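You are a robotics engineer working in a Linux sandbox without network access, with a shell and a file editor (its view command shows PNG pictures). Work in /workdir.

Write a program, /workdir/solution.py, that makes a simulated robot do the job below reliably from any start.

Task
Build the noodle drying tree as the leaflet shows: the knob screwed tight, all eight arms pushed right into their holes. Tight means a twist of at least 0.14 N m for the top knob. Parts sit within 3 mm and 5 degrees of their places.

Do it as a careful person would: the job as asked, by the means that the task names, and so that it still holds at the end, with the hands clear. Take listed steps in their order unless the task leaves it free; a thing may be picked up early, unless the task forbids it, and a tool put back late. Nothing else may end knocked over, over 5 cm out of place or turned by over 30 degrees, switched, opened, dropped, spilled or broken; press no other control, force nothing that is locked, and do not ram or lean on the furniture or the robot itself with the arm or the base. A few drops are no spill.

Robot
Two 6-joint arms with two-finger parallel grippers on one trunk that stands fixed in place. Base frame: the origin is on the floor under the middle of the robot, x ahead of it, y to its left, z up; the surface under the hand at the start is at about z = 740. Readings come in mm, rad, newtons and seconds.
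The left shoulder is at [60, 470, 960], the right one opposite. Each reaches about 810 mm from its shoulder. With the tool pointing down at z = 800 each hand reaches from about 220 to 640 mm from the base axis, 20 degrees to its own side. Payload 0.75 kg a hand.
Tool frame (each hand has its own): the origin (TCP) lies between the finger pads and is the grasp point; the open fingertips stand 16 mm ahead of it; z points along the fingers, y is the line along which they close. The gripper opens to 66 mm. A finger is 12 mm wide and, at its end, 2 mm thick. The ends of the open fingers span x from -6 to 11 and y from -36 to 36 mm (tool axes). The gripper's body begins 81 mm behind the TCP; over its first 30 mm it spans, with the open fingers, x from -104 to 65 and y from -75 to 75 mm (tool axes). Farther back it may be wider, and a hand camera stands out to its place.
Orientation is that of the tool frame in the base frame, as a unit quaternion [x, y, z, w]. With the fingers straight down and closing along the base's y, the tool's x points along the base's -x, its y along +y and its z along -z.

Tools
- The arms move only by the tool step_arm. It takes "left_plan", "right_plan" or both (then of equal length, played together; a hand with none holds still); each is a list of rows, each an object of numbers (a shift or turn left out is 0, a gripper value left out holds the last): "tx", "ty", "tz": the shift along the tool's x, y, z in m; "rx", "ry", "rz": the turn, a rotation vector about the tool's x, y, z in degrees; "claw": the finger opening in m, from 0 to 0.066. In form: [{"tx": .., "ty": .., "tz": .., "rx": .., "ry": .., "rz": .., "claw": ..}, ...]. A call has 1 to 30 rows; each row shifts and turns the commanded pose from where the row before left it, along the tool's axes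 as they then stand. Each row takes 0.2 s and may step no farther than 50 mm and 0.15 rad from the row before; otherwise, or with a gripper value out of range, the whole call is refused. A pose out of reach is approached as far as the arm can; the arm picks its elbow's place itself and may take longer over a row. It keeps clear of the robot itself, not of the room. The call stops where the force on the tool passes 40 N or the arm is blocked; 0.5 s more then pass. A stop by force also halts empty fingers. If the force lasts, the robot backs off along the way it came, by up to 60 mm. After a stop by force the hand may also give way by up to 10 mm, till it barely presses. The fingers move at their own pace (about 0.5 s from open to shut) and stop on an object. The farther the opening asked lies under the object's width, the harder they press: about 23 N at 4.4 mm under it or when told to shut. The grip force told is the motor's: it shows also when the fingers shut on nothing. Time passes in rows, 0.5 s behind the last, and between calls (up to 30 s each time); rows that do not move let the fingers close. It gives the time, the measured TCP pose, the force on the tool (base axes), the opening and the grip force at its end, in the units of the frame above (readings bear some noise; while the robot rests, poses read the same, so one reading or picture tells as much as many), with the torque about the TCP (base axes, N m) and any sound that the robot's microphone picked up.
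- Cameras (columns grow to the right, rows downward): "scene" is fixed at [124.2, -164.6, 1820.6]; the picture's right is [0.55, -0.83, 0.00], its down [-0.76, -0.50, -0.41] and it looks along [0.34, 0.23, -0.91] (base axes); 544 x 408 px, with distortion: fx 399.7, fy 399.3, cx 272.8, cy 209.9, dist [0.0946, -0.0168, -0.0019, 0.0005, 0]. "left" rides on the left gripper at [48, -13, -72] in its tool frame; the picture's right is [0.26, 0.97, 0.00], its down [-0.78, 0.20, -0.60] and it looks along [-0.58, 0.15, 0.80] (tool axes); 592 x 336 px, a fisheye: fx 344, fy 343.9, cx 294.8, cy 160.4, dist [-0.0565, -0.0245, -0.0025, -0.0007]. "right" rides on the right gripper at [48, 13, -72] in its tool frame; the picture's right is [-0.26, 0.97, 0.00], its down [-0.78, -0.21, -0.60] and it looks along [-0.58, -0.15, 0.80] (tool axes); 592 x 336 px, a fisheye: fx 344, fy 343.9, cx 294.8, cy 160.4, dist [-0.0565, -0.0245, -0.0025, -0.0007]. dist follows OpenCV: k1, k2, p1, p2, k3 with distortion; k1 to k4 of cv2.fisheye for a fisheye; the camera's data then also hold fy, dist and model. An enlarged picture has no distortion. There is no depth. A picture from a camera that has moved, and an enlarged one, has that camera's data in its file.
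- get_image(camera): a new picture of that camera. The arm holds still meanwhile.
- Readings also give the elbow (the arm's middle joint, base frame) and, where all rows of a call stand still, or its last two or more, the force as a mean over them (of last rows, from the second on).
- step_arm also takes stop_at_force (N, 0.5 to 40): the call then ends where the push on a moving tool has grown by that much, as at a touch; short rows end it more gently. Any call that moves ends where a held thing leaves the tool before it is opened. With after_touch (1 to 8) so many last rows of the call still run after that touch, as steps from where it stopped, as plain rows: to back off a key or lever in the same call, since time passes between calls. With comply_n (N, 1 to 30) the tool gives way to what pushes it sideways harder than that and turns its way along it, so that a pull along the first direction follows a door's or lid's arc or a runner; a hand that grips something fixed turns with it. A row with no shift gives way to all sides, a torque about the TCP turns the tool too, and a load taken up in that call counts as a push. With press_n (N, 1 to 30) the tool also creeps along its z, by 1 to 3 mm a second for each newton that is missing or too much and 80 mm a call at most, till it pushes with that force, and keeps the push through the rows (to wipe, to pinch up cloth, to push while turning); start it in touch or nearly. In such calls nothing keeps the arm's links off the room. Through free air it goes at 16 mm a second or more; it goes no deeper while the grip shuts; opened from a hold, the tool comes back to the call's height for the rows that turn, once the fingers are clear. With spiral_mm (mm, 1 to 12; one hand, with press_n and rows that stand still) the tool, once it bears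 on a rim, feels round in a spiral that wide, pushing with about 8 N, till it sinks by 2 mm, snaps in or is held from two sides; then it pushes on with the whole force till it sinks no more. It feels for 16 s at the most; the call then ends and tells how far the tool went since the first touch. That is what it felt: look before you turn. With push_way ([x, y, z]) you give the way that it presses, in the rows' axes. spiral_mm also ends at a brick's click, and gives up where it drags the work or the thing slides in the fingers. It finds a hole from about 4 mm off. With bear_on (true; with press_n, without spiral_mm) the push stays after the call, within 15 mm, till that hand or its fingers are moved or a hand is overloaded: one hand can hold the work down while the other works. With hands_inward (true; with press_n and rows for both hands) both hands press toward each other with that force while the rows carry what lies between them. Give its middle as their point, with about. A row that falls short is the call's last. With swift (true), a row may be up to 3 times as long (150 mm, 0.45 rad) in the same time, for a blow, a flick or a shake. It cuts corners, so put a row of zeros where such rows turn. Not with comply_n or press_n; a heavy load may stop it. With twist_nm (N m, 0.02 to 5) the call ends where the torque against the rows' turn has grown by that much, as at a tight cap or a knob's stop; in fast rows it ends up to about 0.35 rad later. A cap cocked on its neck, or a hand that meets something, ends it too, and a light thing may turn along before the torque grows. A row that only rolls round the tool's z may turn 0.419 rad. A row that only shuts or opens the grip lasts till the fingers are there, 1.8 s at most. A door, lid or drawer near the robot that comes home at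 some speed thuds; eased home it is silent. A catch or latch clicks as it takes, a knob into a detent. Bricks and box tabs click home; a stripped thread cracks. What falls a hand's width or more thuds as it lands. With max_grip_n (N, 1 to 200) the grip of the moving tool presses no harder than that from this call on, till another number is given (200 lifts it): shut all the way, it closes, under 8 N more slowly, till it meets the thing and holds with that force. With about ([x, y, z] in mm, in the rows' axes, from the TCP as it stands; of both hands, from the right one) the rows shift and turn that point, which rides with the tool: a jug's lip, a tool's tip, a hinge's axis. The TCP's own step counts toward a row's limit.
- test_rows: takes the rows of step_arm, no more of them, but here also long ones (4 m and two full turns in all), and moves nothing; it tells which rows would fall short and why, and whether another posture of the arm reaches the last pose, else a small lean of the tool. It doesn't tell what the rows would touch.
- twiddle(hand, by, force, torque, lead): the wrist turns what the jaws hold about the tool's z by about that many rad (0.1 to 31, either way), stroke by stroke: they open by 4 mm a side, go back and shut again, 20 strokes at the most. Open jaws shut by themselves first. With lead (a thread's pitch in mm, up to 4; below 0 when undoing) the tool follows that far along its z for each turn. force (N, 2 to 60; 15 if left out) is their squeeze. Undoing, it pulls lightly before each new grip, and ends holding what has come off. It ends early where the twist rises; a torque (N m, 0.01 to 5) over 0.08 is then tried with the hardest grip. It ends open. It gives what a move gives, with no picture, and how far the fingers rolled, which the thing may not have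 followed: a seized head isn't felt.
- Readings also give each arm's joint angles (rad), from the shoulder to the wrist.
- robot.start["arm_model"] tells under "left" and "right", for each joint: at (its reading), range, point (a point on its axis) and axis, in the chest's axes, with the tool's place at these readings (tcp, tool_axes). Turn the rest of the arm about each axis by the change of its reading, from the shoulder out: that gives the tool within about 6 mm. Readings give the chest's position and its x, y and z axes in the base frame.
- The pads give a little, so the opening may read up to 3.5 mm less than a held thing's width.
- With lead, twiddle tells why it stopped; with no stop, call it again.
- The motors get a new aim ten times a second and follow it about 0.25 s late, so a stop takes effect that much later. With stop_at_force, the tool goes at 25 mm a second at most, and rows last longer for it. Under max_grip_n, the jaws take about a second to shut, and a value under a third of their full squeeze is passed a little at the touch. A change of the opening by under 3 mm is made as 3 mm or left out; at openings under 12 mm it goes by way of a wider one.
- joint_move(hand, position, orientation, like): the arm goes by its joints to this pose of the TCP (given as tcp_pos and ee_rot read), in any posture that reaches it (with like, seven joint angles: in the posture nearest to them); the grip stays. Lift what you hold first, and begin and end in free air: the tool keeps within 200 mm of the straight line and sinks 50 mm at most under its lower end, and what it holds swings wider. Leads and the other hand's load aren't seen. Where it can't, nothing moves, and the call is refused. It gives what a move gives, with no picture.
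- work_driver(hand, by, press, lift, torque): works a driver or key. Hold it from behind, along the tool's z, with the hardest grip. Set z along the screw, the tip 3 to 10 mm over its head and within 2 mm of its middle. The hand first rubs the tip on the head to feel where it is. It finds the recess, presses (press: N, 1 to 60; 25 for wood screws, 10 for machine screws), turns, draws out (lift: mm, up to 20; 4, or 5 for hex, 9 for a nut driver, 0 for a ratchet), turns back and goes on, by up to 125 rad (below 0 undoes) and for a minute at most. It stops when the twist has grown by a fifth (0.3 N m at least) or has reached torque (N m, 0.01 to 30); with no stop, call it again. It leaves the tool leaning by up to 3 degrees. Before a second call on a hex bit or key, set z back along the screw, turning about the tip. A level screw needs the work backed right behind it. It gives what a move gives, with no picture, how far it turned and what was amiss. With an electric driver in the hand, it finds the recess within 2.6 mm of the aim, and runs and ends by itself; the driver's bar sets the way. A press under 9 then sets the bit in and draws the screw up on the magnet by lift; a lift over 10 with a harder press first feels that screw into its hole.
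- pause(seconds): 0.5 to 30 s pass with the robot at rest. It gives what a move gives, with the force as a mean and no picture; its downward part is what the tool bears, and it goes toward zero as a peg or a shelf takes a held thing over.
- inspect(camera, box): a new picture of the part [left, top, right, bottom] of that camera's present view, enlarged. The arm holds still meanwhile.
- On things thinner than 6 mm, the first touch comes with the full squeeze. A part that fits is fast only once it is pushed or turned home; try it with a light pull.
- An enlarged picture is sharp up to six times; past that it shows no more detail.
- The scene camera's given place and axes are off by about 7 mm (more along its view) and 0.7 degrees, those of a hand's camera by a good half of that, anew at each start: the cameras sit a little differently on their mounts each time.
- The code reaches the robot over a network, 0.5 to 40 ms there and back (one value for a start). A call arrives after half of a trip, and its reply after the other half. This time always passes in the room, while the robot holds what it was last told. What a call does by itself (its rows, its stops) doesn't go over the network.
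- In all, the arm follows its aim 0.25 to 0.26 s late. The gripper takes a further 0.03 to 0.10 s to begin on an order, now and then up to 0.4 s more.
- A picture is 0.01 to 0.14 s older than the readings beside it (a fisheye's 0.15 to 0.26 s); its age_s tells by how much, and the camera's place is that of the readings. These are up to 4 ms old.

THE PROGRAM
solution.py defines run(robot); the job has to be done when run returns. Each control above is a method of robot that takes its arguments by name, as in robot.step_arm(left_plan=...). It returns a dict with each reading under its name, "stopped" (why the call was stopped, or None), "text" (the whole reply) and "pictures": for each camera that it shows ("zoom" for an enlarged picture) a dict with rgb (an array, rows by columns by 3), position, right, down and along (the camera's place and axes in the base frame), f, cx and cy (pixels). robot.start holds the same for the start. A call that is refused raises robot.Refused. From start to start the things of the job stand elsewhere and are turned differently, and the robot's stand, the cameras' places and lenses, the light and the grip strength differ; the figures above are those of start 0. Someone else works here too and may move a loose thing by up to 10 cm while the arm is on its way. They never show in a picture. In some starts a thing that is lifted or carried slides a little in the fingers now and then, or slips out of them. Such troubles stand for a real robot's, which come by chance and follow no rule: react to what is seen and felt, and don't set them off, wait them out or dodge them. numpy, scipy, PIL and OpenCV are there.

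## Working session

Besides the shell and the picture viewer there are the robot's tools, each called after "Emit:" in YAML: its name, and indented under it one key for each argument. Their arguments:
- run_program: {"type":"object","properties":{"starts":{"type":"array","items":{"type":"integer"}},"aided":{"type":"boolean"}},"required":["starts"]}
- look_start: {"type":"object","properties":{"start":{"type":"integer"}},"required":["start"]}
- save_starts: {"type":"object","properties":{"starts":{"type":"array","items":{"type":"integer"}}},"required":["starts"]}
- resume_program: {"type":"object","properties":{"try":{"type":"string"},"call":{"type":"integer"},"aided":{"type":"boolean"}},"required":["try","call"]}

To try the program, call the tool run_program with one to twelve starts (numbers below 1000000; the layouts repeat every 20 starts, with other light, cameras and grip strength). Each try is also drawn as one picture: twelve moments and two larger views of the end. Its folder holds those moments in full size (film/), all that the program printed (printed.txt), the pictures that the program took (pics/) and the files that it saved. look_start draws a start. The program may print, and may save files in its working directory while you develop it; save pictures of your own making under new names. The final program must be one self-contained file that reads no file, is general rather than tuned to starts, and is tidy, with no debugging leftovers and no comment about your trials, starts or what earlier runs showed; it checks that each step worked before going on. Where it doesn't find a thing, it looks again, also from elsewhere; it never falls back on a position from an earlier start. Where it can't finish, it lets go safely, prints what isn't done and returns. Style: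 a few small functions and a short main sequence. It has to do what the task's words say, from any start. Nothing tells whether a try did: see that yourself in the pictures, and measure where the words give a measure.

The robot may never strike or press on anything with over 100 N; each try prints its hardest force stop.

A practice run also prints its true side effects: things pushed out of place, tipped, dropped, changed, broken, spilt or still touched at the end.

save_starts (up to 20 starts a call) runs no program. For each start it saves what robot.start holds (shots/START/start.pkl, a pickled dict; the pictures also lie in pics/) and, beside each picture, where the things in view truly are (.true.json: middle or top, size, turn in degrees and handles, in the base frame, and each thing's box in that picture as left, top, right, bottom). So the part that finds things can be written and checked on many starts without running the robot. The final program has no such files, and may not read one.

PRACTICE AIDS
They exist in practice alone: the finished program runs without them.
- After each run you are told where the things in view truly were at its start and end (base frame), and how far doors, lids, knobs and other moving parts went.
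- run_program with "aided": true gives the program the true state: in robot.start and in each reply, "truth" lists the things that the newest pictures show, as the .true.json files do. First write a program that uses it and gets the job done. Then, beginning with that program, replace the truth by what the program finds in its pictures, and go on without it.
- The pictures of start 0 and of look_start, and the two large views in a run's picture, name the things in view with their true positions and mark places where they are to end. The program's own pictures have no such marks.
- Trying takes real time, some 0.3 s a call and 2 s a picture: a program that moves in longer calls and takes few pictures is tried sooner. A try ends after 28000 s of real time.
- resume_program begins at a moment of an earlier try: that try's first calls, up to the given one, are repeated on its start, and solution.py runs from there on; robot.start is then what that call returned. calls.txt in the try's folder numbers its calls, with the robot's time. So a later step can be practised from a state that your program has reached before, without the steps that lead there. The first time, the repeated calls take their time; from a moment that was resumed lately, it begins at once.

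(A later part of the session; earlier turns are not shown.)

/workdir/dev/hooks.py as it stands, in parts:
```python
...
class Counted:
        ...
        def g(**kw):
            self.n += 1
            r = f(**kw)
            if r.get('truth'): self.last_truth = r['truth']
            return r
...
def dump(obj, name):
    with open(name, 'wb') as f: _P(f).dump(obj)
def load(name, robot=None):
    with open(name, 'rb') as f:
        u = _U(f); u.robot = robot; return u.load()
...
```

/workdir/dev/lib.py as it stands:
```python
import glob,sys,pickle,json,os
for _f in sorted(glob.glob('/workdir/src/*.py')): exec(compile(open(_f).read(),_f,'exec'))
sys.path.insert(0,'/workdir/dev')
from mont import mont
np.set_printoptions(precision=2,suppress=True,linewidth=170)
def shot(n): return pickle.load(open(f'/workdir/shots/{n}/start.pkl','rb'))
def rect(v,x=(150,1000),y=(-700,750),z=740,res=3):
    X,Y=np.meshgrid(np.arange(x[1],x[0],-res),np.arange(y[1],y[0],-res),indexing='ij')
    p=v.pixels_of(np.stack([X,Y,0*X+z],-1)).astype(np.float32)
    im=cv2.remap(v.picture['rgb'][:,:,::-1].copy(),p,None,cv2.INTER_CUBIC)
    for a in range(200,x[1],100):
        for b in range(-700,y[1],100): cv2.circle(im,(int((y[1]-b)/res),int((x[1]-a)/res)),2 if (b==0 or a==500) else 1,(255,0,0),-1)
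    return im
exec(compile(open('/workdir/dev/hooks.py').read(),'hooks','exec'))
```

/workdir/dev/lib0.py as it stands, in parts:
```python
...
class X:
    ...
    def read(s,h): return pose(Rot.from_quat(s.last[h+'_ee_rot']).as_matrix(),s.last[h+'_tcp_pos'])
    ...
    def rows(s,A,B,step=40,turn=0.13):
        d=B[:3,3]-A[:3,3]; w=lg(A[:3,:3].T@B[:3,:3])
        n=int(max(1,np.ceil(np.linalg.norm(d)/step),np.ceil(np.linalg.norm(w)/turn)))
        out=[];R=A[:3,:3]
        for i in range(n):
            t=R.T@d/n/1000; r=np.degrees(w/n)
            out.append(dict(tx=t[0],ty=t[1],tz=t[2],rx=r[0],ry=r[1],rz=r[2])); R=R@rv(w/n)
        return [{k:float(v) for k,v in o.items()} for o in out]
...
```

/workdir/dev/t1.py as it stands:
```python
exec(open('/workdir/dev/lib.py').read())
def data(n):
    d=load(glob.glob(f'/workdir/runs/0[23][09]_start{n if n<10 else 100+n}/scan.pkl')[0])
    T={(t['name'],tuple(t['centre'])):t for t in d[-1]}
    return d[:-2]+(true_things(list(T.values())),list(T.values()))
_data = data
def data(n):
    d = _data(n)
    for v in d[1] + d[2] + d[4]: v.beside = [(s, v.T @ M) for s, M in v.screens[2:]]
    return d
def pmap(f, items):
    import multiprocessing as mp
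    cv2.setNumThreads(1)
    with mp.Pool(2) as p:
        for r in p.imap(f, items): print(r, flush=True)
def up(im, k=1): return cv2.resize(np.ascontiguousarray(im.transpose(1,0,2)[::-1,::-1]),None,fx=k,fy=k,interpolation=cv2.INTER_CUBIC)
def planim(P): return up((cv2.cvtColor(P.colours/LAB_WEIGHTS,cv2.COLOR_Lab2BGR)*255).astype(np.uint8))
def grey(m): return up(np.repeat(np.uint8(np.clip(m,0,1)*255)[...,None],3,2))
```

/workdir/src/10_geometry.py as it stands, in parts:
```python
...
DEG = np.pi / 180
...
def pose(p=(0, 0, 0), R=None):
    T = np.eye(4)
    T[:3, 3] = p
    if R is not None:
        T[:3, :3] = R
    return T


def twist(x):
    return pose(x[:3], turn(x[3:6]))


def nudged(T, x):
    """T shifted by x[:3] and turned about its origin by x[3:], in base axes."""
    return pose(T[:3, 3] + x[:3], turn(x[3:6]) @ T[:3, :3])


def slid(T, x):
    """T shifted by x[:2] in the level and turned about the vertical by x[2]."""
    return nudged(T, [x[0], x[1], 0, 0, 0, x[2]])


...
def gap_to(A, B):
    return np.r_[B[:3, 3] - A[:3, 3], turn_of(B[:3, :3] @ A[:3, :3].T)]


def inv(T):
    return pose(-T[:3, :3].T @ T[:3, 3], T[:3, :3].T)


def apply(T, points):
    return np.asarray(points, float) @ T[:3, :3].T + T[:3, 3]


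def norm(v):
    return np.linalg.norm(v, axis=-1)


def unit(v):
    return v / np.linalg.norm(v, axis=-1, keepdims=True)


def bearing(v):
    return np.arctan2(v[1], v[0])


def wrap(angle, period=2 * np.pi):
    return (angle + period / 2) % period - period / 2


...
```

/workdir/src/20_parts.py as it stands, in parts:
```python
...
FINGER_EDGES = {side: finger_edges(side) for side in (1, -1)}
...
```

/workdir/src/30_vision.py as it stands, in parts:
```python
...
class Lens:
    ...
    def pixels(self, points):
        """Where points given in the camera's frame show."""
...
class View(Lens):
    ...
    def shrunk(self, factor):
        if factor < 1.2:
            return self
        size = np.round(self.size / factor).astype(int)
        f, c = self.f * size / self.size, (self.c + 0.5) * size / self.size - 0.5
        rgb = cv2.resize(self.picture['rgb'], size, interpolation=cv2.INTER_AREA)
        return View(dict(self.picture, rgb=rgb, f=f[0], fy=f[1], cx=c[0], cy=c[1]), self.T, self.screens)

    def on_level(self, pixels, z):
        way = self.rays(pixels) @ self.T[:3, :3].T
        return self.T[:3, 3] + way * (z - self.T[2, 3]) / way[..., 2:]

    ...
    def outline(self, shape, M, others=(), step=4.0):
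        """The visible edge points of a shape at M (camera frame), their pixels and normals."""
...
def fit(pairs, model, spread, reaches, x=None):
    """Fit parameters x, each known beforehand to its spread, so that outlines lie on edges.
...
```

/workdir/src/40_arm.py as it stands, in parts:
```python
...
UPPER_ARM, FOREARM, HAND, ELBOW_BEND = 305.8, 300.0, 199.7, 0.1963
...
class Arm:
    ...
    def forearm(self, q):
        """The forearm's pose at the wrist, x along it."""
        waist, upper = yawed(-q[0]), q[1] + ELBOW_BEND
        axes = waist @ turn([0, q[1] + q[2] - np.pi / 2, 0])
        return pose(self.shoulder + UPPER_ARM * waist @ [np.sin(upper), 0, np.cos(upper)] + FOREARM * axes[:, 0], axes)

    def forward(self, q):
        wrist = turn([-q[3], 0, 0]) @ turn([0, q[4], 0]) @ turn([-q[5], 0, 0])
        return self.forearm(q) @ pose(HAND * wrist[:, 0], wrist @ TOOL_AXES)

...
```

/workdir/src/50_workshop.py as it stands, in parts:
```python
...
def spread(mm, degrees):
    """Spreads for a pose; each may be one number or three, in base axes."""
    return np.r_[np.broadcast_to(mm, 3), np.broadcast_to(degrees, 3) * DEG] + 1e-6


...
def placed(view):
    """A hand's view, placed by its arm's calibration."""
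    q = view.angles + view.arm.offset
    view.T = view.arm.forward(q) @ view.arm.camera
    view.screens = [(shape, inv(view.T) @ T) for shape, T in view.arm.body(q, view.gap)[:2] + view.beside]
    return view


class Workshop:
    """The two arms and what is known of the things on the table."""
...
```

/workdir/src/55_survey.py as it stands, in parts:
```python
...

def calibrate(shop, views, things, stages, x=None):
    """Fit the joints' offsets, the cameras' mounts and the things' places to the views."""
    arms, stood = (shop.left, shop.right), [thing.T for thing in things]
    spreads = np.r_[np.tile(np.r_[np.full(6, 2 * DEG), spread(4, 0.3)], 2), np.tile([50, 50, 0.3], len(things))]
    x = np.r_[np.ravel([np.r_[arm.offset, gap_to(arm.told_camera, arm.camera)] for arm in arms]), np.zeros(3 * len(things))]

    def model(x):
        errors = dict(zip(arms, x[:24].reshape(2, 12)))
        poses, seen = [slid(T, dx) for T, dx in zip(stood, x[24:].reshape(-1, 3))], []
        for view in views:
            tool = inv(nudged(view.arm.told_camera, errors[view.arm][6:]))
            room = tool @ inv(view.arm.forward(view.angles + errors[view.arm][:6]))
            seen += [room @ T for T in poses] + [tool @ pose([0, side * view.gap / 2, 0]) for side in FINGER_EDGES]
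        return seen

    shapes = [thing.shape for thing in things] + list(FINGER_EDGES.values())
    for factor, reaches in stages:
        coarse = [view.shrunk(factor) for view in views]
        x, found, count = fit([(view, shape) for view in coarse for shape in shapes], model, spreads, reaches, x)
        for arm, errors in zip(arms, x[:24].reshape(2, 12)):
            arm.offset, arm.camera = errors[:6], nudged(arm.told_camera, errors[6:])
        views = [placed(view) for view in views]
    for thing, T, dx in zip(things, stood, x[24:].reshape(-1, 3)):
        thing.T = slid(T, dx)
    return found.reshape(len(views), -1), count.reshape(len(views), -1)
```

View /tmp/a.png

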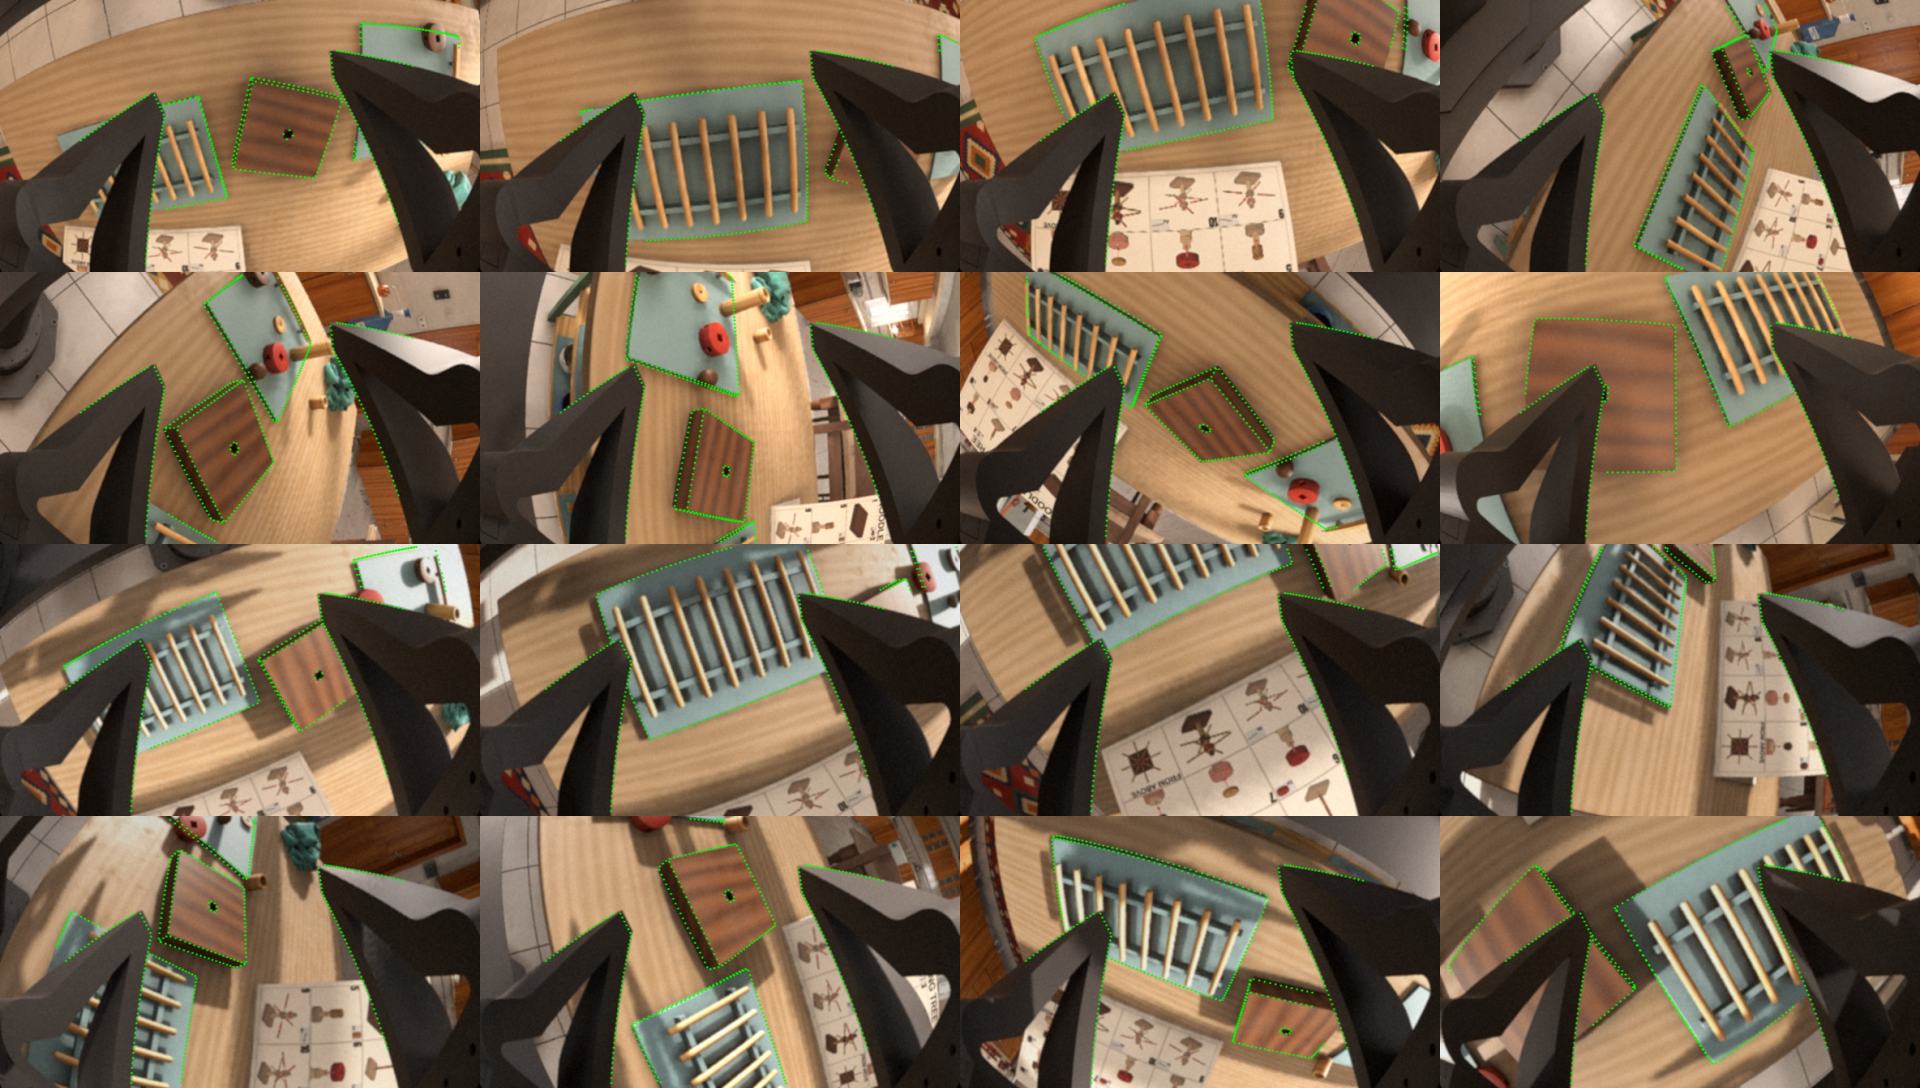

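```bash
cd /workdir; cat > /tmp/a.py <<'E'
import os; os.environ['OPENBLAS_NUM_THREADS']='1'
exec(open('/workdir/dev/t1.py').read())
def one(n):
    shop,views,extra,scene,sweep,th,raw=load(f'/tmp/cal{n}.pkl'); E=[];R=[]
    for v in views+sweep:
        C=v.T; P=v.on_level(v.c,750)
        x,f,c=fit([(v,t.shape) for t in shop.things],lambda x:[inv(nudged(C,x))@t.T for t in shop.things],spread(3,.6),(7,5,3,2))
        E.append(norm(apply(nudged(C,x)@inv(C),P)-P) if c.sum()>60 else np.nan); R.append(np.degrees(norm(x[3:])))
    return f'{n:2d} '+' '.join('%.1f'%e+(' |' if k in(7,15) else '') for k,e in enumerate(E))+' rot %.2f'%np.median(R)
pmap(one,range(20))
E
python3 /tmp/a.py
```

```text
 0 1.1 1.2 1.2 1.7 0.7 1.0 2.0 0.6 | 1.6 1.8 1.4 1.9 0.8 0.6 0.7 0.7 | 2.6 0.8 0.8 2.0 1.9 2.1 rot 0.27
 1 1.6 0.8 0.4 1.6 1.6 1.2 3.8 1.5 | 1.1 0.7 1.2 4.3 2.2 1.8 2.7 1.0 | 1.1 2.4 1.2 0.1 1.2 0.3 rot 0.43
 2 0.7 0.8 0.9 2.5 0.5 0.4 0.5 0.8 | 0.7 1.7 0.9 2.4 0.6 1.3 1.1 1.5 | 1.3 2.1 0.9 1.1 1.9 0.8 rot 0.39
 3 0.8 1.7 0.6 3.4 0.8 0.7 2.0 0.6 | 0.4 0.8 0.8 1.4 0.5 3.1 0.7 0.4 | 1.2 1.2 1.9 0.9 0.8 0.9 rot 0.27
 4 1.0 1.8 0.9 1.4 0.9 2.6 1.7 0.2 | 0.8 0.8 1.0 3.7 1.4 1.2 0.5 0.7 | 5.8 0.3 1.3 1.5 2.5 2.1 rot 0.33
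 5 0.5 0.5 0.8 2.6 1.6 1.0 0.1 0.6 | 1.0 1.4 1.0 2.9 0.5 0.9 1.9 1.4 | 0.7 0.8 1.1 0.6 0.4 0.6 rot 0.34
 6 1.2 0.7 0.5 1.7 0.7 1.0 0.4 0.9 | 0.9 1.4 1.6 3.9 0.2 0.7 0.7 1.5 | 1.7 3.8 2.6 2.5 2.1 0.7 rot 0.32
 7 3.9 1.3 1.8 3.3 0.6 2.3 1.4 2.1 | 2.6 0.7 0.7 1.8 1.8 0.5 1.1 1.1 | 1.2 1.0 2.4 2.3 3.1 1.1 rot 0.28
 8 0.2 0.5 1.4 3.7 1.0 1.8 0.9 0.5 | 0.4 0.9 0.6 2.0 0.3 0.4 1.0 0.7 | 1.6 2.3 1.0 0.6 0.7 0.8 rot 0.37
 9 0.4 0.9 1.1 1.0 0.6 1.1 4.9 0.6 | 0.6 0.8 1.7 4.1 3.4 0.6 0.5 0.6 | 5.3 3.0 1.5 0.4 2.9 0.9 rot 0.55
10 0.8 1.1 1.6 0.6 0.2 1.0 2.7 2.5 | 0.3 0.7 0.7 3.7 1.0 0.4 0.8 0.2 | 2.5 1.1 0.7 1.8 1.5 0.6 rot 0.44
11 1.4 1.6 1.8 2.2 0.6 1.0 0.8 0.4 | 1.0 1.9 2.4 3.3 0.6 0.8 1.7 0.3 | 1.1 0.5 2.3 1.2 0.9 1.9 rot 0.32
12 3.6 0.8 1.9 1.2 0.9 1.8 9.2 0.7 | 1.0 0.3 1.2 0.7 0.9 0.7 0.6 1.1 | 0.8 0.7 1.8 0.5 2.7 1.8 rot 0.26
13 0.9 0.5 0.6 0.7 0.6 0.4 4.7 0.3 | 2.0 2.7 2.8 4.1 0.9 1.3 1.1 1.2 | 1.4 0.7 0.8 1.6 0.6 0.4 rot 0.25
14 1.5 0.6 0.5 2.8 1.6 0.7 2.4 1.9 | 0.8 0.6 1.1 1.0 1.4 0.5 0.4 0.7 | 4.8 2.8 1.3 0.4 2.0 1.1 rot 0.42
15 0.4 1.1 1.0 2.0 1.0 0.6 5.3 0.2 | 0.4 1.5 0.8 0.9 0.7 1.4 0.9 0.3 | 2.0 0.8 0.6 1.3 2.1 1.7 rot 0.29
16 1.4 1.0 0.9 4.0 1.7 1.2 2.1 0.2 | 0.6 0.5 1.4 3.0 1.2 2.2 2.3 0.7 | 2.6 0.8 0.5 1.7 2.6 1.8 rot 0.38
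17 1.0 4.0 1.6 1.2 0.3 1.2 1.7 1.1 | 0.5 1.3 0.8 5.4 1.8 1.7 2.2 1.3 | 4.6 0.8 0.7 0.9 2.3 1.7 rot 0.47
18 1.7 1.0 1.1 1.0 0.4 0.7 4.9 0.7 | 2.7 1.0 1.5 1.5 1.7 1.6 1.4 0.9 | 2.7 1.0 1.6 0.8 0.5 1.2 rot 0.37
19 1.4 1.9 1.5 4.3 0.6 0.9 1.6 0.3 | 0.3 1.4 1.6 3.0 1.7 0.5 0.5 0.8 | 2.0 2.4 1.5 1.8 2.8 2.3 rot 0.33
```

```bash
cd /workdir; python3 - <<'E'
p='src/55_survey.py'; s=open(p).read()
old=s[s.index("def calibrate"):]
new='''def calibrate(shop, views, things, stages, play=0.0):
    """Fit the joints' offsets, the cameras' mounts and the things' places to the views.

    With play, each view's joints may stray by that much from the calibration.
    """
    arms, stood = (shop.left, shop.right), [thing.T for thing in things]
    spreads = np.r_[np.tile(np.r_[np.full(6, 2 * DEG), spread(4, 0.3)], 2), np.tile([50, 50, 0.3], len(things))]
    fixed, spreads = len(spreads), np.r_[spreads, np.full(6 * len(views) * (play > 0), play)]
    x = np.zeros(len(spreads))
    x[:24] = np.ravel([np.r_[arm.offset, gap_to(arm.told_camera, arm.camera)] for arm in arms])

    def model(x):
        errors = dict(zip(arms, x[:24].reshape(2, 12)))
        poses, seen = [slid(T, dx) for T, dx in zip(stood, x[24:fixed].reshape(-1, 3))], []
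        for view, stray in itertools.zip_longest(views, x[fixed:].reshape(-1, 6), fillvalue=0):
            tool = inv(nudged(view.arm.told_camera, errors[view.arm][6:]))
            room = tool @ inv(view.arm.forward(view.angles + errors[view.arm][:6] + stray))
            seen += [room @ T for T in poses] + [tool @ pose([0, side * view.gap / 2, 0]) for side in FINGER_EDGES]
        return seen

    shapes = [thing.shape for thing in things] + list(FINGER_EDGES.values())
    for factor, reaches in stages:
        coarse = [view.shrunk(factor) for view in views]
        x, found, count = fit([(view, shape) for view in coarse for shape in shapes], model, spreads, reaches, x)
        for arm, errors in zip(arms, x[:24].reshape(2, 12)):
            arm.offset, arm.camera = errors[:6], nudged(arm.told_camera, errors[6:])
        views = [placed(view) for view in views]
    for thing, T, dx in zip(things, stood, x[24:fixed].reshape(-1, 3)):
        thing.T = slid(T, dx)
    shop.x = x
    return found.reshape(len(views), -1), count.reshape(len(views), -1)
'''
s=s.replace(old,new)
open(p,'w').write(s)
E
cat > /tmp/a.py <<'E'
import os; os.environ['OPENBLAS_NUM_THREADS']='1'
exec(open('/workdir/dev/t1.py').read())
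def one(n):
    shop,views,extra,scene,sweep,th,raw=load(f'/tmp/cal{n}.pkl'); t0=time.time()
    def err(things): return ' '.join(f"{(t.at-u.at)[:2].round(1)} {np.degrees(wrap(bearing(t.T[:3,0])-bearing(u.T[:3,0]),np.pi/2)):.1f}" for t in things for u in [u for u in th if u.kind==t.kind][:1])
    m0=[gap_to(a.told_camera,a.camera) for a in (shop.left,shop.right)]; o0=np.r_[shop.left.offset,shop.right.offset]
    f,c=calibrate(shop,views,shop.things,[(1,(6,4,3,2))],.2*DEG); f1=(f*c)[:,:3].sum(1)/c[:,:3].sum(1)
    E=[]
    for v in map(placed,sweep):
        C=v.T; P=v.on_level(v.c,750)
        x,f_,c=fit([(v,t.shape) for t in shop.things],lambda x:[inv(nudged(C,x))@t.T for t in shop.things],spread(3,.6),(7,5,3,2))
        E.append(norm(apply(nudged(C,x)@inv(C),P)-P))
    dump((shop,views,extra,scene,sweep,th,raw),f'/tmp/calb{n}.pkl')
    return f'{n:2d} {err(shop.things)} f {f1.mean():.2f} {f1.min():.2f} held-out {np.array(E).round(1)} stray {np.degrees(shop.x[33:].reshape(-1,6).std(0))} dm {(gap_to(shop.left.told_camera,shop.left.camera)-m0[0])[:3]} t={time.time()-t0:.0f}'
pmap(one,range(20))
E
python3 /tmp/a.py
```

```text
 0 [-2.7  2.6] 0.1 [-1.4  1.3] 0.3 [-2.3  2.5] -0.2 f 0.72 0.62 held-out [2.6 1.9 2.3 3.3 1.7 2.1] stray [0.08 0.07 0.15 0.09 0.16 0.09] dm [-0.2   0.09 -0.13] t=2
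 1 [-4.9  7.9] 1.4 [8.  6.9] 1.2 [1.5 8.1] 1.5 f 0.72 0.57 held-out [1.7 1.5 1.1 2.7 1.7 1.6] stray [0.16 0.16 0.21 0.22 0.18 0.11] dm [-0.3  -0.07 -0.31] t=2
 2 [ 5.2 -2.7] -0.2 [ 3.1 -4. ] -0.1 [ 4.5 -4. ] -0.3 f 0.76 0.55 held-out [3.2 1.7 1.1 1.9 2.1 1.7] stray [0.17 0.13 0.15 0.31 0.13 0.18] dm [-0.6   0.27 -0.41] t=2
 3 [-2.8  1.9] -0.4 [-6.9 -0.9] -0.5 [-4.7  0.1] -0.3 f 0.74 0.61 held-out [2.8 1.9 2.6 3.4 3.8 3. ] stray [0.17 0.1  0.17 0.18 0.15 0.1 ] dm [-0.29  0.09 -0.15] t=2
 4 [5. 5.] 0.2 [6.9 2.8] 0.1 [6.6 3.5] 0.5 f 0.74 0.60 held-out [5.5 1.9 3.8 4.7 5.1 3.1] stray [0.17 0.16 0.25 0.18 0.16 0.11] dm [-0.23  0.18 -0.13] t=2
 5 [-1.   1.4] 0.7 [1.8 0.1] 0.8 [-0.1  0.4] 0.3 f 0.69 0.60 held-out [2.3 1.1 1.6 1.4 0.8 1.1] stray [0.11 0.08 0.1  0.21 0.13 0.16] dm [-0.37 -0.01 -0.32] t=2
 6 [ 8.6 -3.5] -0.6 [ 4.  -5.2] -0.4 [ 5.9 -4.9] -0.1 f 0.73 0.62 held-out [1.6 4.3 3.1 3.4 3.2 1.5] stray [0.09 0.1  0.13 0.14 0.16 0.13] dm [-0.12  0.48 -0.23] t=2
 7 [6.4 6.8] 0.6 [7.9 5. ] 0.2 [7.8 5. ] -0.2 f 0.69 0.54 held-out [1.8 0.8 3.  4.1 4.4 2.4] stray [0.2  0.13 0.19 0.16 0.16 0.14] dm [-0.35  0.51 -0.48] t=2
 8 [11.3  2. ] 0.4 [9.1 0.9] -0.2 [9.5 1.5] -0.5 f 0.68 0.50 held-out [1.1 3.3 1.7 3.4 3.1 1.2] stray [0.18 0.18 0.28 0.19 0.14 0.14] dm [-0.37  0.24 -0.31] t=2
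 9 [9.3 6.5] 0.1 [9.8 4.2] 0.0 [9.6 4.8] -0.1 f 0.68 0.50 held-out [3.1 2.2 5.5 7.5 7.9 4.6] stray [0.26 0.27 0.31 0.29 0.27 0.2 ] dm [-0.39  0.15 -0.32] t=2
10 [ 8.  -1.8] 0.2 [ 5.8 -2.7] -0.4 [ 7.2 -2.9] 0.3 f 0.72 0.55 held-out [2.7 2.1 1.5 2.5 2.9 2.2] stray [0.14 0.1  0.19 0.14 0.2  0.14] dm [-0.39  0.19 -0.39] t=2
11 [1.9 1.5] 0.5 [ 0.8 -1.1] -0.2 [ 0.4 -0.5] -0.3 f 0.74 0.60 held-out [1.2 1.5 2.7 2.4 2.4 1.8] stray [0.13 0.13 0.21 0.15 0.17 0.17] dm [-0.66  0.11 -0.28] t=2
12 [6.9 1.6] -0.1 [ 2.9 -0.3] -0.2 [ 5.7 -1.3] -0.8 f 0.72 0.52 held-out [2.3 2.  2.9 4.8 4.4 2.5] stray [0.22 0.23 0.27 0.23 0.25 0.12] dm [-0.25  0.03 -0.12] t=2
13 [2.4 0.6] 0.2 [ 4.4 -0.9] 0.4 [ 3.4 -0.4] 0.3 f 0.74 0.55 held-out [1.7 1.7 2.1 2.7 1.  1.2] stray [0.19 0.15 0.23 0.15 0.24 0.13] dm [-0.2  -0.01 -0.15] t=2
14 [1.1 0.7] -0.4 [ 0.8 -1.6] 0.0 [ 1.5 -1.4] -0.4 f 0.69 0.45 held-out [5.6 2.  2.5 2.3 1.9 2.1] stray [0.19 0.11 0.17 0.18 0.22 0.14] dm [-0.23  0.71 -0.7 ] t=2
15 [ 4.2 -0.8] -0.3 [-2.6 -1.5] -0.6 [ 0.5 -1.6] -1.0 f 0.80 0.63 held-out [2.6 2.2 3.1 4.7 4.1 2.8] stray [0.18 0.12 0.22 0.17 0.24 0.13] dm [-0.43  0.07 -0.28] t=2
16 [2.8 3.2] 0.3 [5.8 2.8] 0.4 [4.1 2.4] 0.6 f 0.72 0.56 held-out [2.  1.4 2.9 4.3 3.7 2.5] stray [0.15 0.13 0.23 0.15 0.14 0.14] dm [-0.29 -0.07 -0.17] t=2
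17 [12.5 -2.4] -0.2 [ 9.5 -3.9] -0.5 [11.4 -3.5] -0.7 f 0.68 0.60 held-out [3.6 1.6 3.1 3.4 4.  2.7] stray [0.19 0.17 0.32 0.22 0.22 0.15] dm [-0.31 -0.1  -0.17] t=2
18 [-4.7  3.2] 0.1 [-3.9  0.8] 0.3 [-5.   2.3] 0.1 f 0.72 0.53 held-out [3.  1.7 2.  1.8 1.5 1.8] stray [0.15 0.1  0.17 0.1  0.2  0.09] dm [-0.16  0.38 -0.29] t=2
19 [-2.8  2.5] 0.0 [-2.7  1.4] 0.0 [-2.8  1.4] 0.4 f 0.73 0.49 held-out [1.5 2.6 3.1 3.  2.8 1.8] stray [0.15 0.12 0.21 0.17 0.17 0.16] dm [-0.4   0.24 -0.09] t=2
```

```bash
cd /workdir; cat > dev/t3.py <<'E'
import os; os.environ['OPENBLAS_NUM_THREADS']='1'
exec(open('/workdir/dev/t1.py').read())
# per-view camera poses with information matrices, relative to the fitted things
def one(n):
    shop,views,extra,scene,sweep,th,raw=load(f'/tmp/calb{n}.pkl'); out=[]
    for v in views+list(map(placed,sweep)):
        C=v.T
        x,f,c=fit([(v,t.shape) for t in shop.things],lambda x:[inv(nudged(C,x))@t.T for t in shop.things],spread(5,1),(9,7,5,3,2))
        C=nudged(C,x); items=[(t.shape,inv(C)@t.T) for t in shop.things]; J=[]
        for k,t in enumerate(shop.things):
            P,uv,nr=v.outline(t.shape,inv(C)@t.T,items,8); rows=[]
            for j in range(15):
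                d=np.zeros(15); d[j]=1e-5
                rows.append(np.sum((v.pixels(apply(inv(nudged(C,d[:6]))@slid(t.T,d[6+3*k:9+3*k]),P))-uv)*nr,1)*1e5)
            J.append(np.array(rows).T)
        J=np.vstack(J); w,V=np.linalg.eigh(J.T@J)
        out.append(dict(side=v.arm.side,q=v.angles,C=C,W=(V*np.sqrt(np.maximum(w,0))).T))
    pickle.dump((out,{a.side:(a.shoulder,a.told_camera,a.camera,a.offset) for a in (shop.left,shop.right)},[(t.T,[u.T for u in th if u.kind==t.kind][0]) for t in shop.things]),open(f'/tmp/pv{n}.pkl','wb'))
    return n
pmap(one,range(20))
E
python3 dev/t3.py | tail -1
cat > dev/t4.py <<'E'
import os; os.environ['OPENBLAS_NUM_THREADS']='1'
exec(open('/workdir/dev/t1.py').read())
from scipy.optimize import least_squares
class Rb: start=shot(0)
shop=Workshop(Rb); A={'left':shop.left,'right':shop.right}
def gravity(arm,q):
    def U(q):
        T=arm.forward(q); F=arm.forearm(q); el=F[:3,3]-FOREARM*F[:3,0]
        return 9.8e-3*(.8*(el[2]+960)/2+.9*(el[2]+F[2,3])/2+1.0*(F[2,3]+.45*(T[2,3]-F[2,3])))
    return -np.array([(U(q+d)-U(q))*1e4 for d in np.eye(6)*1e-4])
Q0=np.array([0,.3,1.6,0,1,0])
MODES={'none':lambda q,g:np.zeros((0,6)),'scale':lambda q,g:np.diag(q-Q0),'sag':lambda q,g:np.diag(g/[1,3,2,.5,.5,1])[1:5],'sign':lambda q,g:np.diag(np.tanh(g/.1))[3:5],
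 'sincos':lambda q,g:np.r_[np.diag(np.sin(q)),np.diag(np.cos(q))],'sincos2':lambda q,g:np.r_[np.diag(np.sin(2*q)),np.diag(np.cos(2*q))]*.5}
def one(n):
    out,cal,things=pickle.load(open(f'/tmp/pv{n}.pkl','rb')); G=[gravity(A[o['side']],o['q']) for o in out]; res=[]
    for name,F in list(MODES.items())+[('geom',MODES['none'])]:
        Fs=[F(o['q'],g) for o,g in zip(out,G)]; m=len(Fs[0])+(12 if name=='geom' else 0); k=12+m
        def r(x,parts=False):
            R=[]
            for o,f in zip(out,Fs):
                a=A[o['side']]; e=x[9:].reshape(2,k)[int(o['side']=='right')]; sh,tc,c,off=cal[o['side']]
                q=o['q']+off+e[:6]*2*DEG+(e[12:]@f*.5*DEG if name!='geom' else 0)
                T=a.forward(q)
                if name=='geom':
                    Fa=a.forearm(q); T=Fa@twist(e[12:18]*spread(1.5,.3))@inv(Fa)@T; T=pose(sh)@twist(e[18:24]*spread(1.5,.3))@pose(-sh)@T
                T=T@nudged(c,e[6:12]*spread(.5,.3))
                R.append(o['W']@np.r_[gap_to(o['C'],T),x[:9]*np.tile([10,10,.03],3)])
            if parts: return np.array([norm(v) for v in R])
            return np.r_[np.ravel(R)/4,x]
        s=least_squares(r,np.zeros(9+2*k),method='lm'); res.append(f'{name} {np.sqrt(np.mean(r(s.x,True)**2)):.1f}')
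        if name=='sag': sag=s.x[9:].reshape(2,k)[:,12:]*.5
    return f'{n} '+' '.join(res)+f' sag {sag.ravel()}'
pmap(one,range(0,20,2))
E
time python3 dev/t4.py
```

```text
19
0 none 6.2 scale 5.0 sag 5.6 sign 5.9 sincos 4.4 sincos2 4.8 geom 4.3 sag [-0.03 -0.1   0.01 -0.04 -0.09 -0.08  0.08  0.13]
2 none 7.1 scale 5.8 sag 5.5 sign 6.2 sincos 5.3 sincos2 5.2 geom 4.4 sag [-0.07 -0.09 -0.03 -0.02  0.07  0.02  0.29  0.31]
4 none 5.9 scale 5.0 sag 5.4 sign 5.8 sincos 4.3 sincos2 4.5 geom 3.2 sag [ 0.01 -0.26 -0.1  -0.02 -0.14  0.01 -0.02 -0.07]
6 none 6.7 scale 5.7 sag 5.2 sign 5.8 sincos 4.7 sincos2 4.6 geom 4.6 sag [-0.03 -0.16  0.17  0.12 -0.1  -0.15  0.1   0.01]
8 none 5.5 scale 5.1 sag 5.3 sign 5.4 sincos 4.5 sincos2 4.3 geom 3.9 sag [ 0.02 -0.17 -0.01  0.04 -0.09 -0.02  0.01 -0.02]
10 none 6.7 scale 5.9 sag 6.3 sign 6.6 sincos 5.4 sincos2 5.4 geom 5.6 sag [ 0.02 -0.12  0.01 -0.04 -0.21 -0.01 -0.02 -0.1 ]
12 none 6.7 scale 5.9 sag 6.4 sign 6.6 sincos 5.5 sincos2 5.6 geom 5.2 sag [-0.04 -0.16 -0.09 -0.02 -0.03  0.07  0.15  0.06]
14 none 6.3 scale 5.1 sag 4.7 sign 5.9 sincos 4.6 sincos2 4.5 geom 4.0 sag [-0.04  0.1   0.23  0.17 -0.05 -0.14 -0.01 -0.06]
16 none 7.0 scale 5.8 sag 6.1 sign 6.5 sincos 4.9 sincos2 5.2 geom 4.5 sag [ 0.   -0.24 -0.1  -0.11 -0.06 -0.06  0.11  0.06]
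18 none 5.7 scale 5.2 sag 5.5 sign 5.7 sincos 4.7 sincos2 4.7 geom 4.5 sag [-0.01 -0.06  0.   -0.   -0.17  0.04  0.02 -0.05]
real	0m21.850s
user	0m42.904s
sys	0m0.073s
```

```bash
cd /workdir; cat > dev/t4.py <<'E'
import os; os.environ['OPENBLAS_NUM_THREADS']='1'
exec(open('/workdir/dev/t1.py').read())
from scipy.optimize import least_squares
class Rb: start=shot(0)
shop=Workshop(Rb); A={'left':shop.left,'right':shop.right}
def one(n):
    out,cal,things=pickle.load(open(f'/tmp/pv{n}.pkl','rb')); res=[]; k=27
    for name,S in (('none',[0]*15),('z',[0,0,1]+[0]*12),('mount',[1]*6+[0]*9),('fore',[0]*6+[1]*6+[0]*3),('len',[0]*12+[1]*3),('mount+len',[1]*6+[0]*6+[1]*3),('all',[1]*15)):
        S=np.array(S)*np.r_[spread(3,.5),spread(2,.4),2,2,2]
        def r(x,parts=False):
            R=[]
            for o in out:
                a=A[o['side']]; e=x[9:].reshape(2,k)[int(o['side']=='right')]; sh,tc,c,off=cal[o['side']]; g=e[12:]*S
                q=o['q']+off+e[:6]*2*DEG
                T=a.forward(q); Fa=a.forearm(q); el=Fa[:3,3]-FOREARM*Fa[:3,0]
                T=pose(g[12]*unit(el-sh)+g[13]*Fa[:3,0]+g[14]*T[:3,2])@pose(sh)@twist(g[:6])@pose(-sh)@Fa@twist(g[6:12])@inv(Fa)@T
                T=T@nudged(c,e[6:12]*spread(.5,.3))
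                R.append(o['W']@np.r_[gap_to(o['C'],T),x[:9]*np.tile([10,10,.03],3)])
            if parts: return np.array([norm(v) for v in R])
            return np.r_[np.ravel(R)/3,x]
        s=least_squares(r,np.zeros(9+2*k),method='lm'); res.append(f'{name} {np.sqrt(np.mean(r(s.x,True)**2)):.1f}')
    G=s.x[9:].reshape(2,k)[:,12:]*S/np.r_[spread(1,1),spread(1,1),1,1,1]
    return f'{n} '+' '.join(res)+f'\n{G.round(1)}'
pmap(one,range(0,20,2))
E
time python3 dev/t4.py
```

```text
0 none 6.1 z 5.9 mount 4.6 fore 5.1 len 4.9 mount+len 4.1 all 3.9
[[ 0.  -0.5  0.5  0.2 -0.2  0.   0.2 -0.4 -0.3 -0.  -0.   0.1  1.   0.2 -0.8]
 [ 0.   0.6  1.5 -0.2  0.2 -0.   1.   0.3  0.4 -0.   0.1 -0.  -0.5  1.  -1.3]]
2 none 6.9 z 5.6 mount 4.4 fore 5.6 len 5.1 mount+len 3.7 all 3.7
[[ 0.2  0.2 -0.1 -0.  -0.  -0.   0.4 -0.3  0.   0.   0.   0.   0.8  0.4 -1.9]
 [-0.2 -0.4  0.2 -0.2  0.8  0.   0.2 -0.5 -0.1 -0.  -0.  -0.  -0.1  0.2 -1.5]]
4 none 5.6 z 4.9 mount 3.2 fore 5.3 len 4.7 mount+len 2.8 all 2.7
[[ 0.2  2.2  1.8  0.2 -0.2 -0.   0.3 -0.1  0.1 -0.   0.  -0.   0.1  0.3 -0.7]
 [ 0.3 -2.1  0.7  0.2 -0.2  0.   0.2  0.1 -0.2  0.  -0.1 -0.   0.5  0.2 -1.7]]
6 none 6.6 z 6.2 mount 5.0 fore 5.4 len 5.4 mount+len 4.5 all 4.0
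[[-0.4 -2.3  1.4  0.2  0.3  0.   0.1  0.5 -0.2 -0.  -0.  -0.1 -1.   0.1 -1.2]
 [ 0.3  2.3  1.2 -0.2 -0.1 -0.   0.6  0.3 -0.9  0.  -0.2 -0.1  0.3  0.6 -1.5]]
8 none 5.3 z 5.2 mount 3.9 fore 5.1 len 4.7 mount+len 3.3 all 3.2
[[ 0.1  3.   0.9 -0.  -0.2 -0.   0.3 -0.6  0.2 -0.   0.  -0.  -1.   0.3 -1.4]
 [ 0.2 -3.   1.3  0.1 -0.   0.   0.2 -0.1 -0.1  0.  -0.  -0.1  0.1  0.2 -1.4]]
10 none 6.4 z 6.0 mount 5.6 fore 6.2 len 5.8 mount+len 5.4 all 5.1
[[-0.3  1.6  2.6 -0.1  0.1 -0.   0.2 -0.2 -0.4 -0.  -0.1  0.1  0.2  0.2 -1.5]
 [ 0.3 -1.6  0.6  0.  -0.3  0.   0.3 -0.3 -0.2  0.  -0.   0.   0.8  0.2 -0.7]]
12 none 6.5 z 6.1 mount 5.5 fore 5.8 len 5.6 mount+len 4.9 all 4.7
[[ 0.1  0.9  0.7  0.1 -0.2 -0.   0.4 -1.1  0.2 -0.   0.1  0.1  1.1  0.5 -2. ]
 [ 0.2 -0.6  0.3  0.1  0.3  0.   0.2  0.5 -0.4 -0.  -0.1 -0.   0.   0.2 -1.7]]
14 none 6.2 z 5.1 mount 4.2 fore 4.8 len 5.0 mount+len 3.9 all 3.5
[[-0.2 -0.9 -0.2  0.1  0.5  0.   0.3 -0.6 -0.4 -0.  -0.1  0.1  0.9  0.3 -1.7]
 [ 0.1  0.9  0.3 -0.1 -0.1  0.   0.3 -0.5 -0.2  0.  -0.  -0.   0.5  0.3 -0.5]]
16 none 6.7 z 5.8 mount 4.8 fore 6.3 len 5.7 mount+len 4.4 all 4.0
[[-0.1  2.1  2.4  0.  -0.3 -0.   0.4 -1.  -0.3 -0.  -0.1  0.1  0.4  0.4 -1.6]
 [ 0.3 -1.9  1.5 -0.   0.   0.   0.2 -0.3 -0.7  0.  -0.1 -0.1 -0.1  0.2 -1.4]]
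18 none 5.6 z 5.4 mount 4.8 fore 4.9 len 5.2 mount+len 4.5 all 4.1
[[-0.3  0.2  2.3  0.2  0.2  0.   0.2 -1.4 -0.2  0.  -0.1  0.1  0.6  0.2 -1.4]
 [ 0.1 -0.2  1.4 -0.1 -0.1 -0.   0.7  0.1 -0.2  0.  -0.  -0.   1.   0.7 -0.1]]
real	0m41.769s
user	1m21.503s
sys	0m0.088s
```

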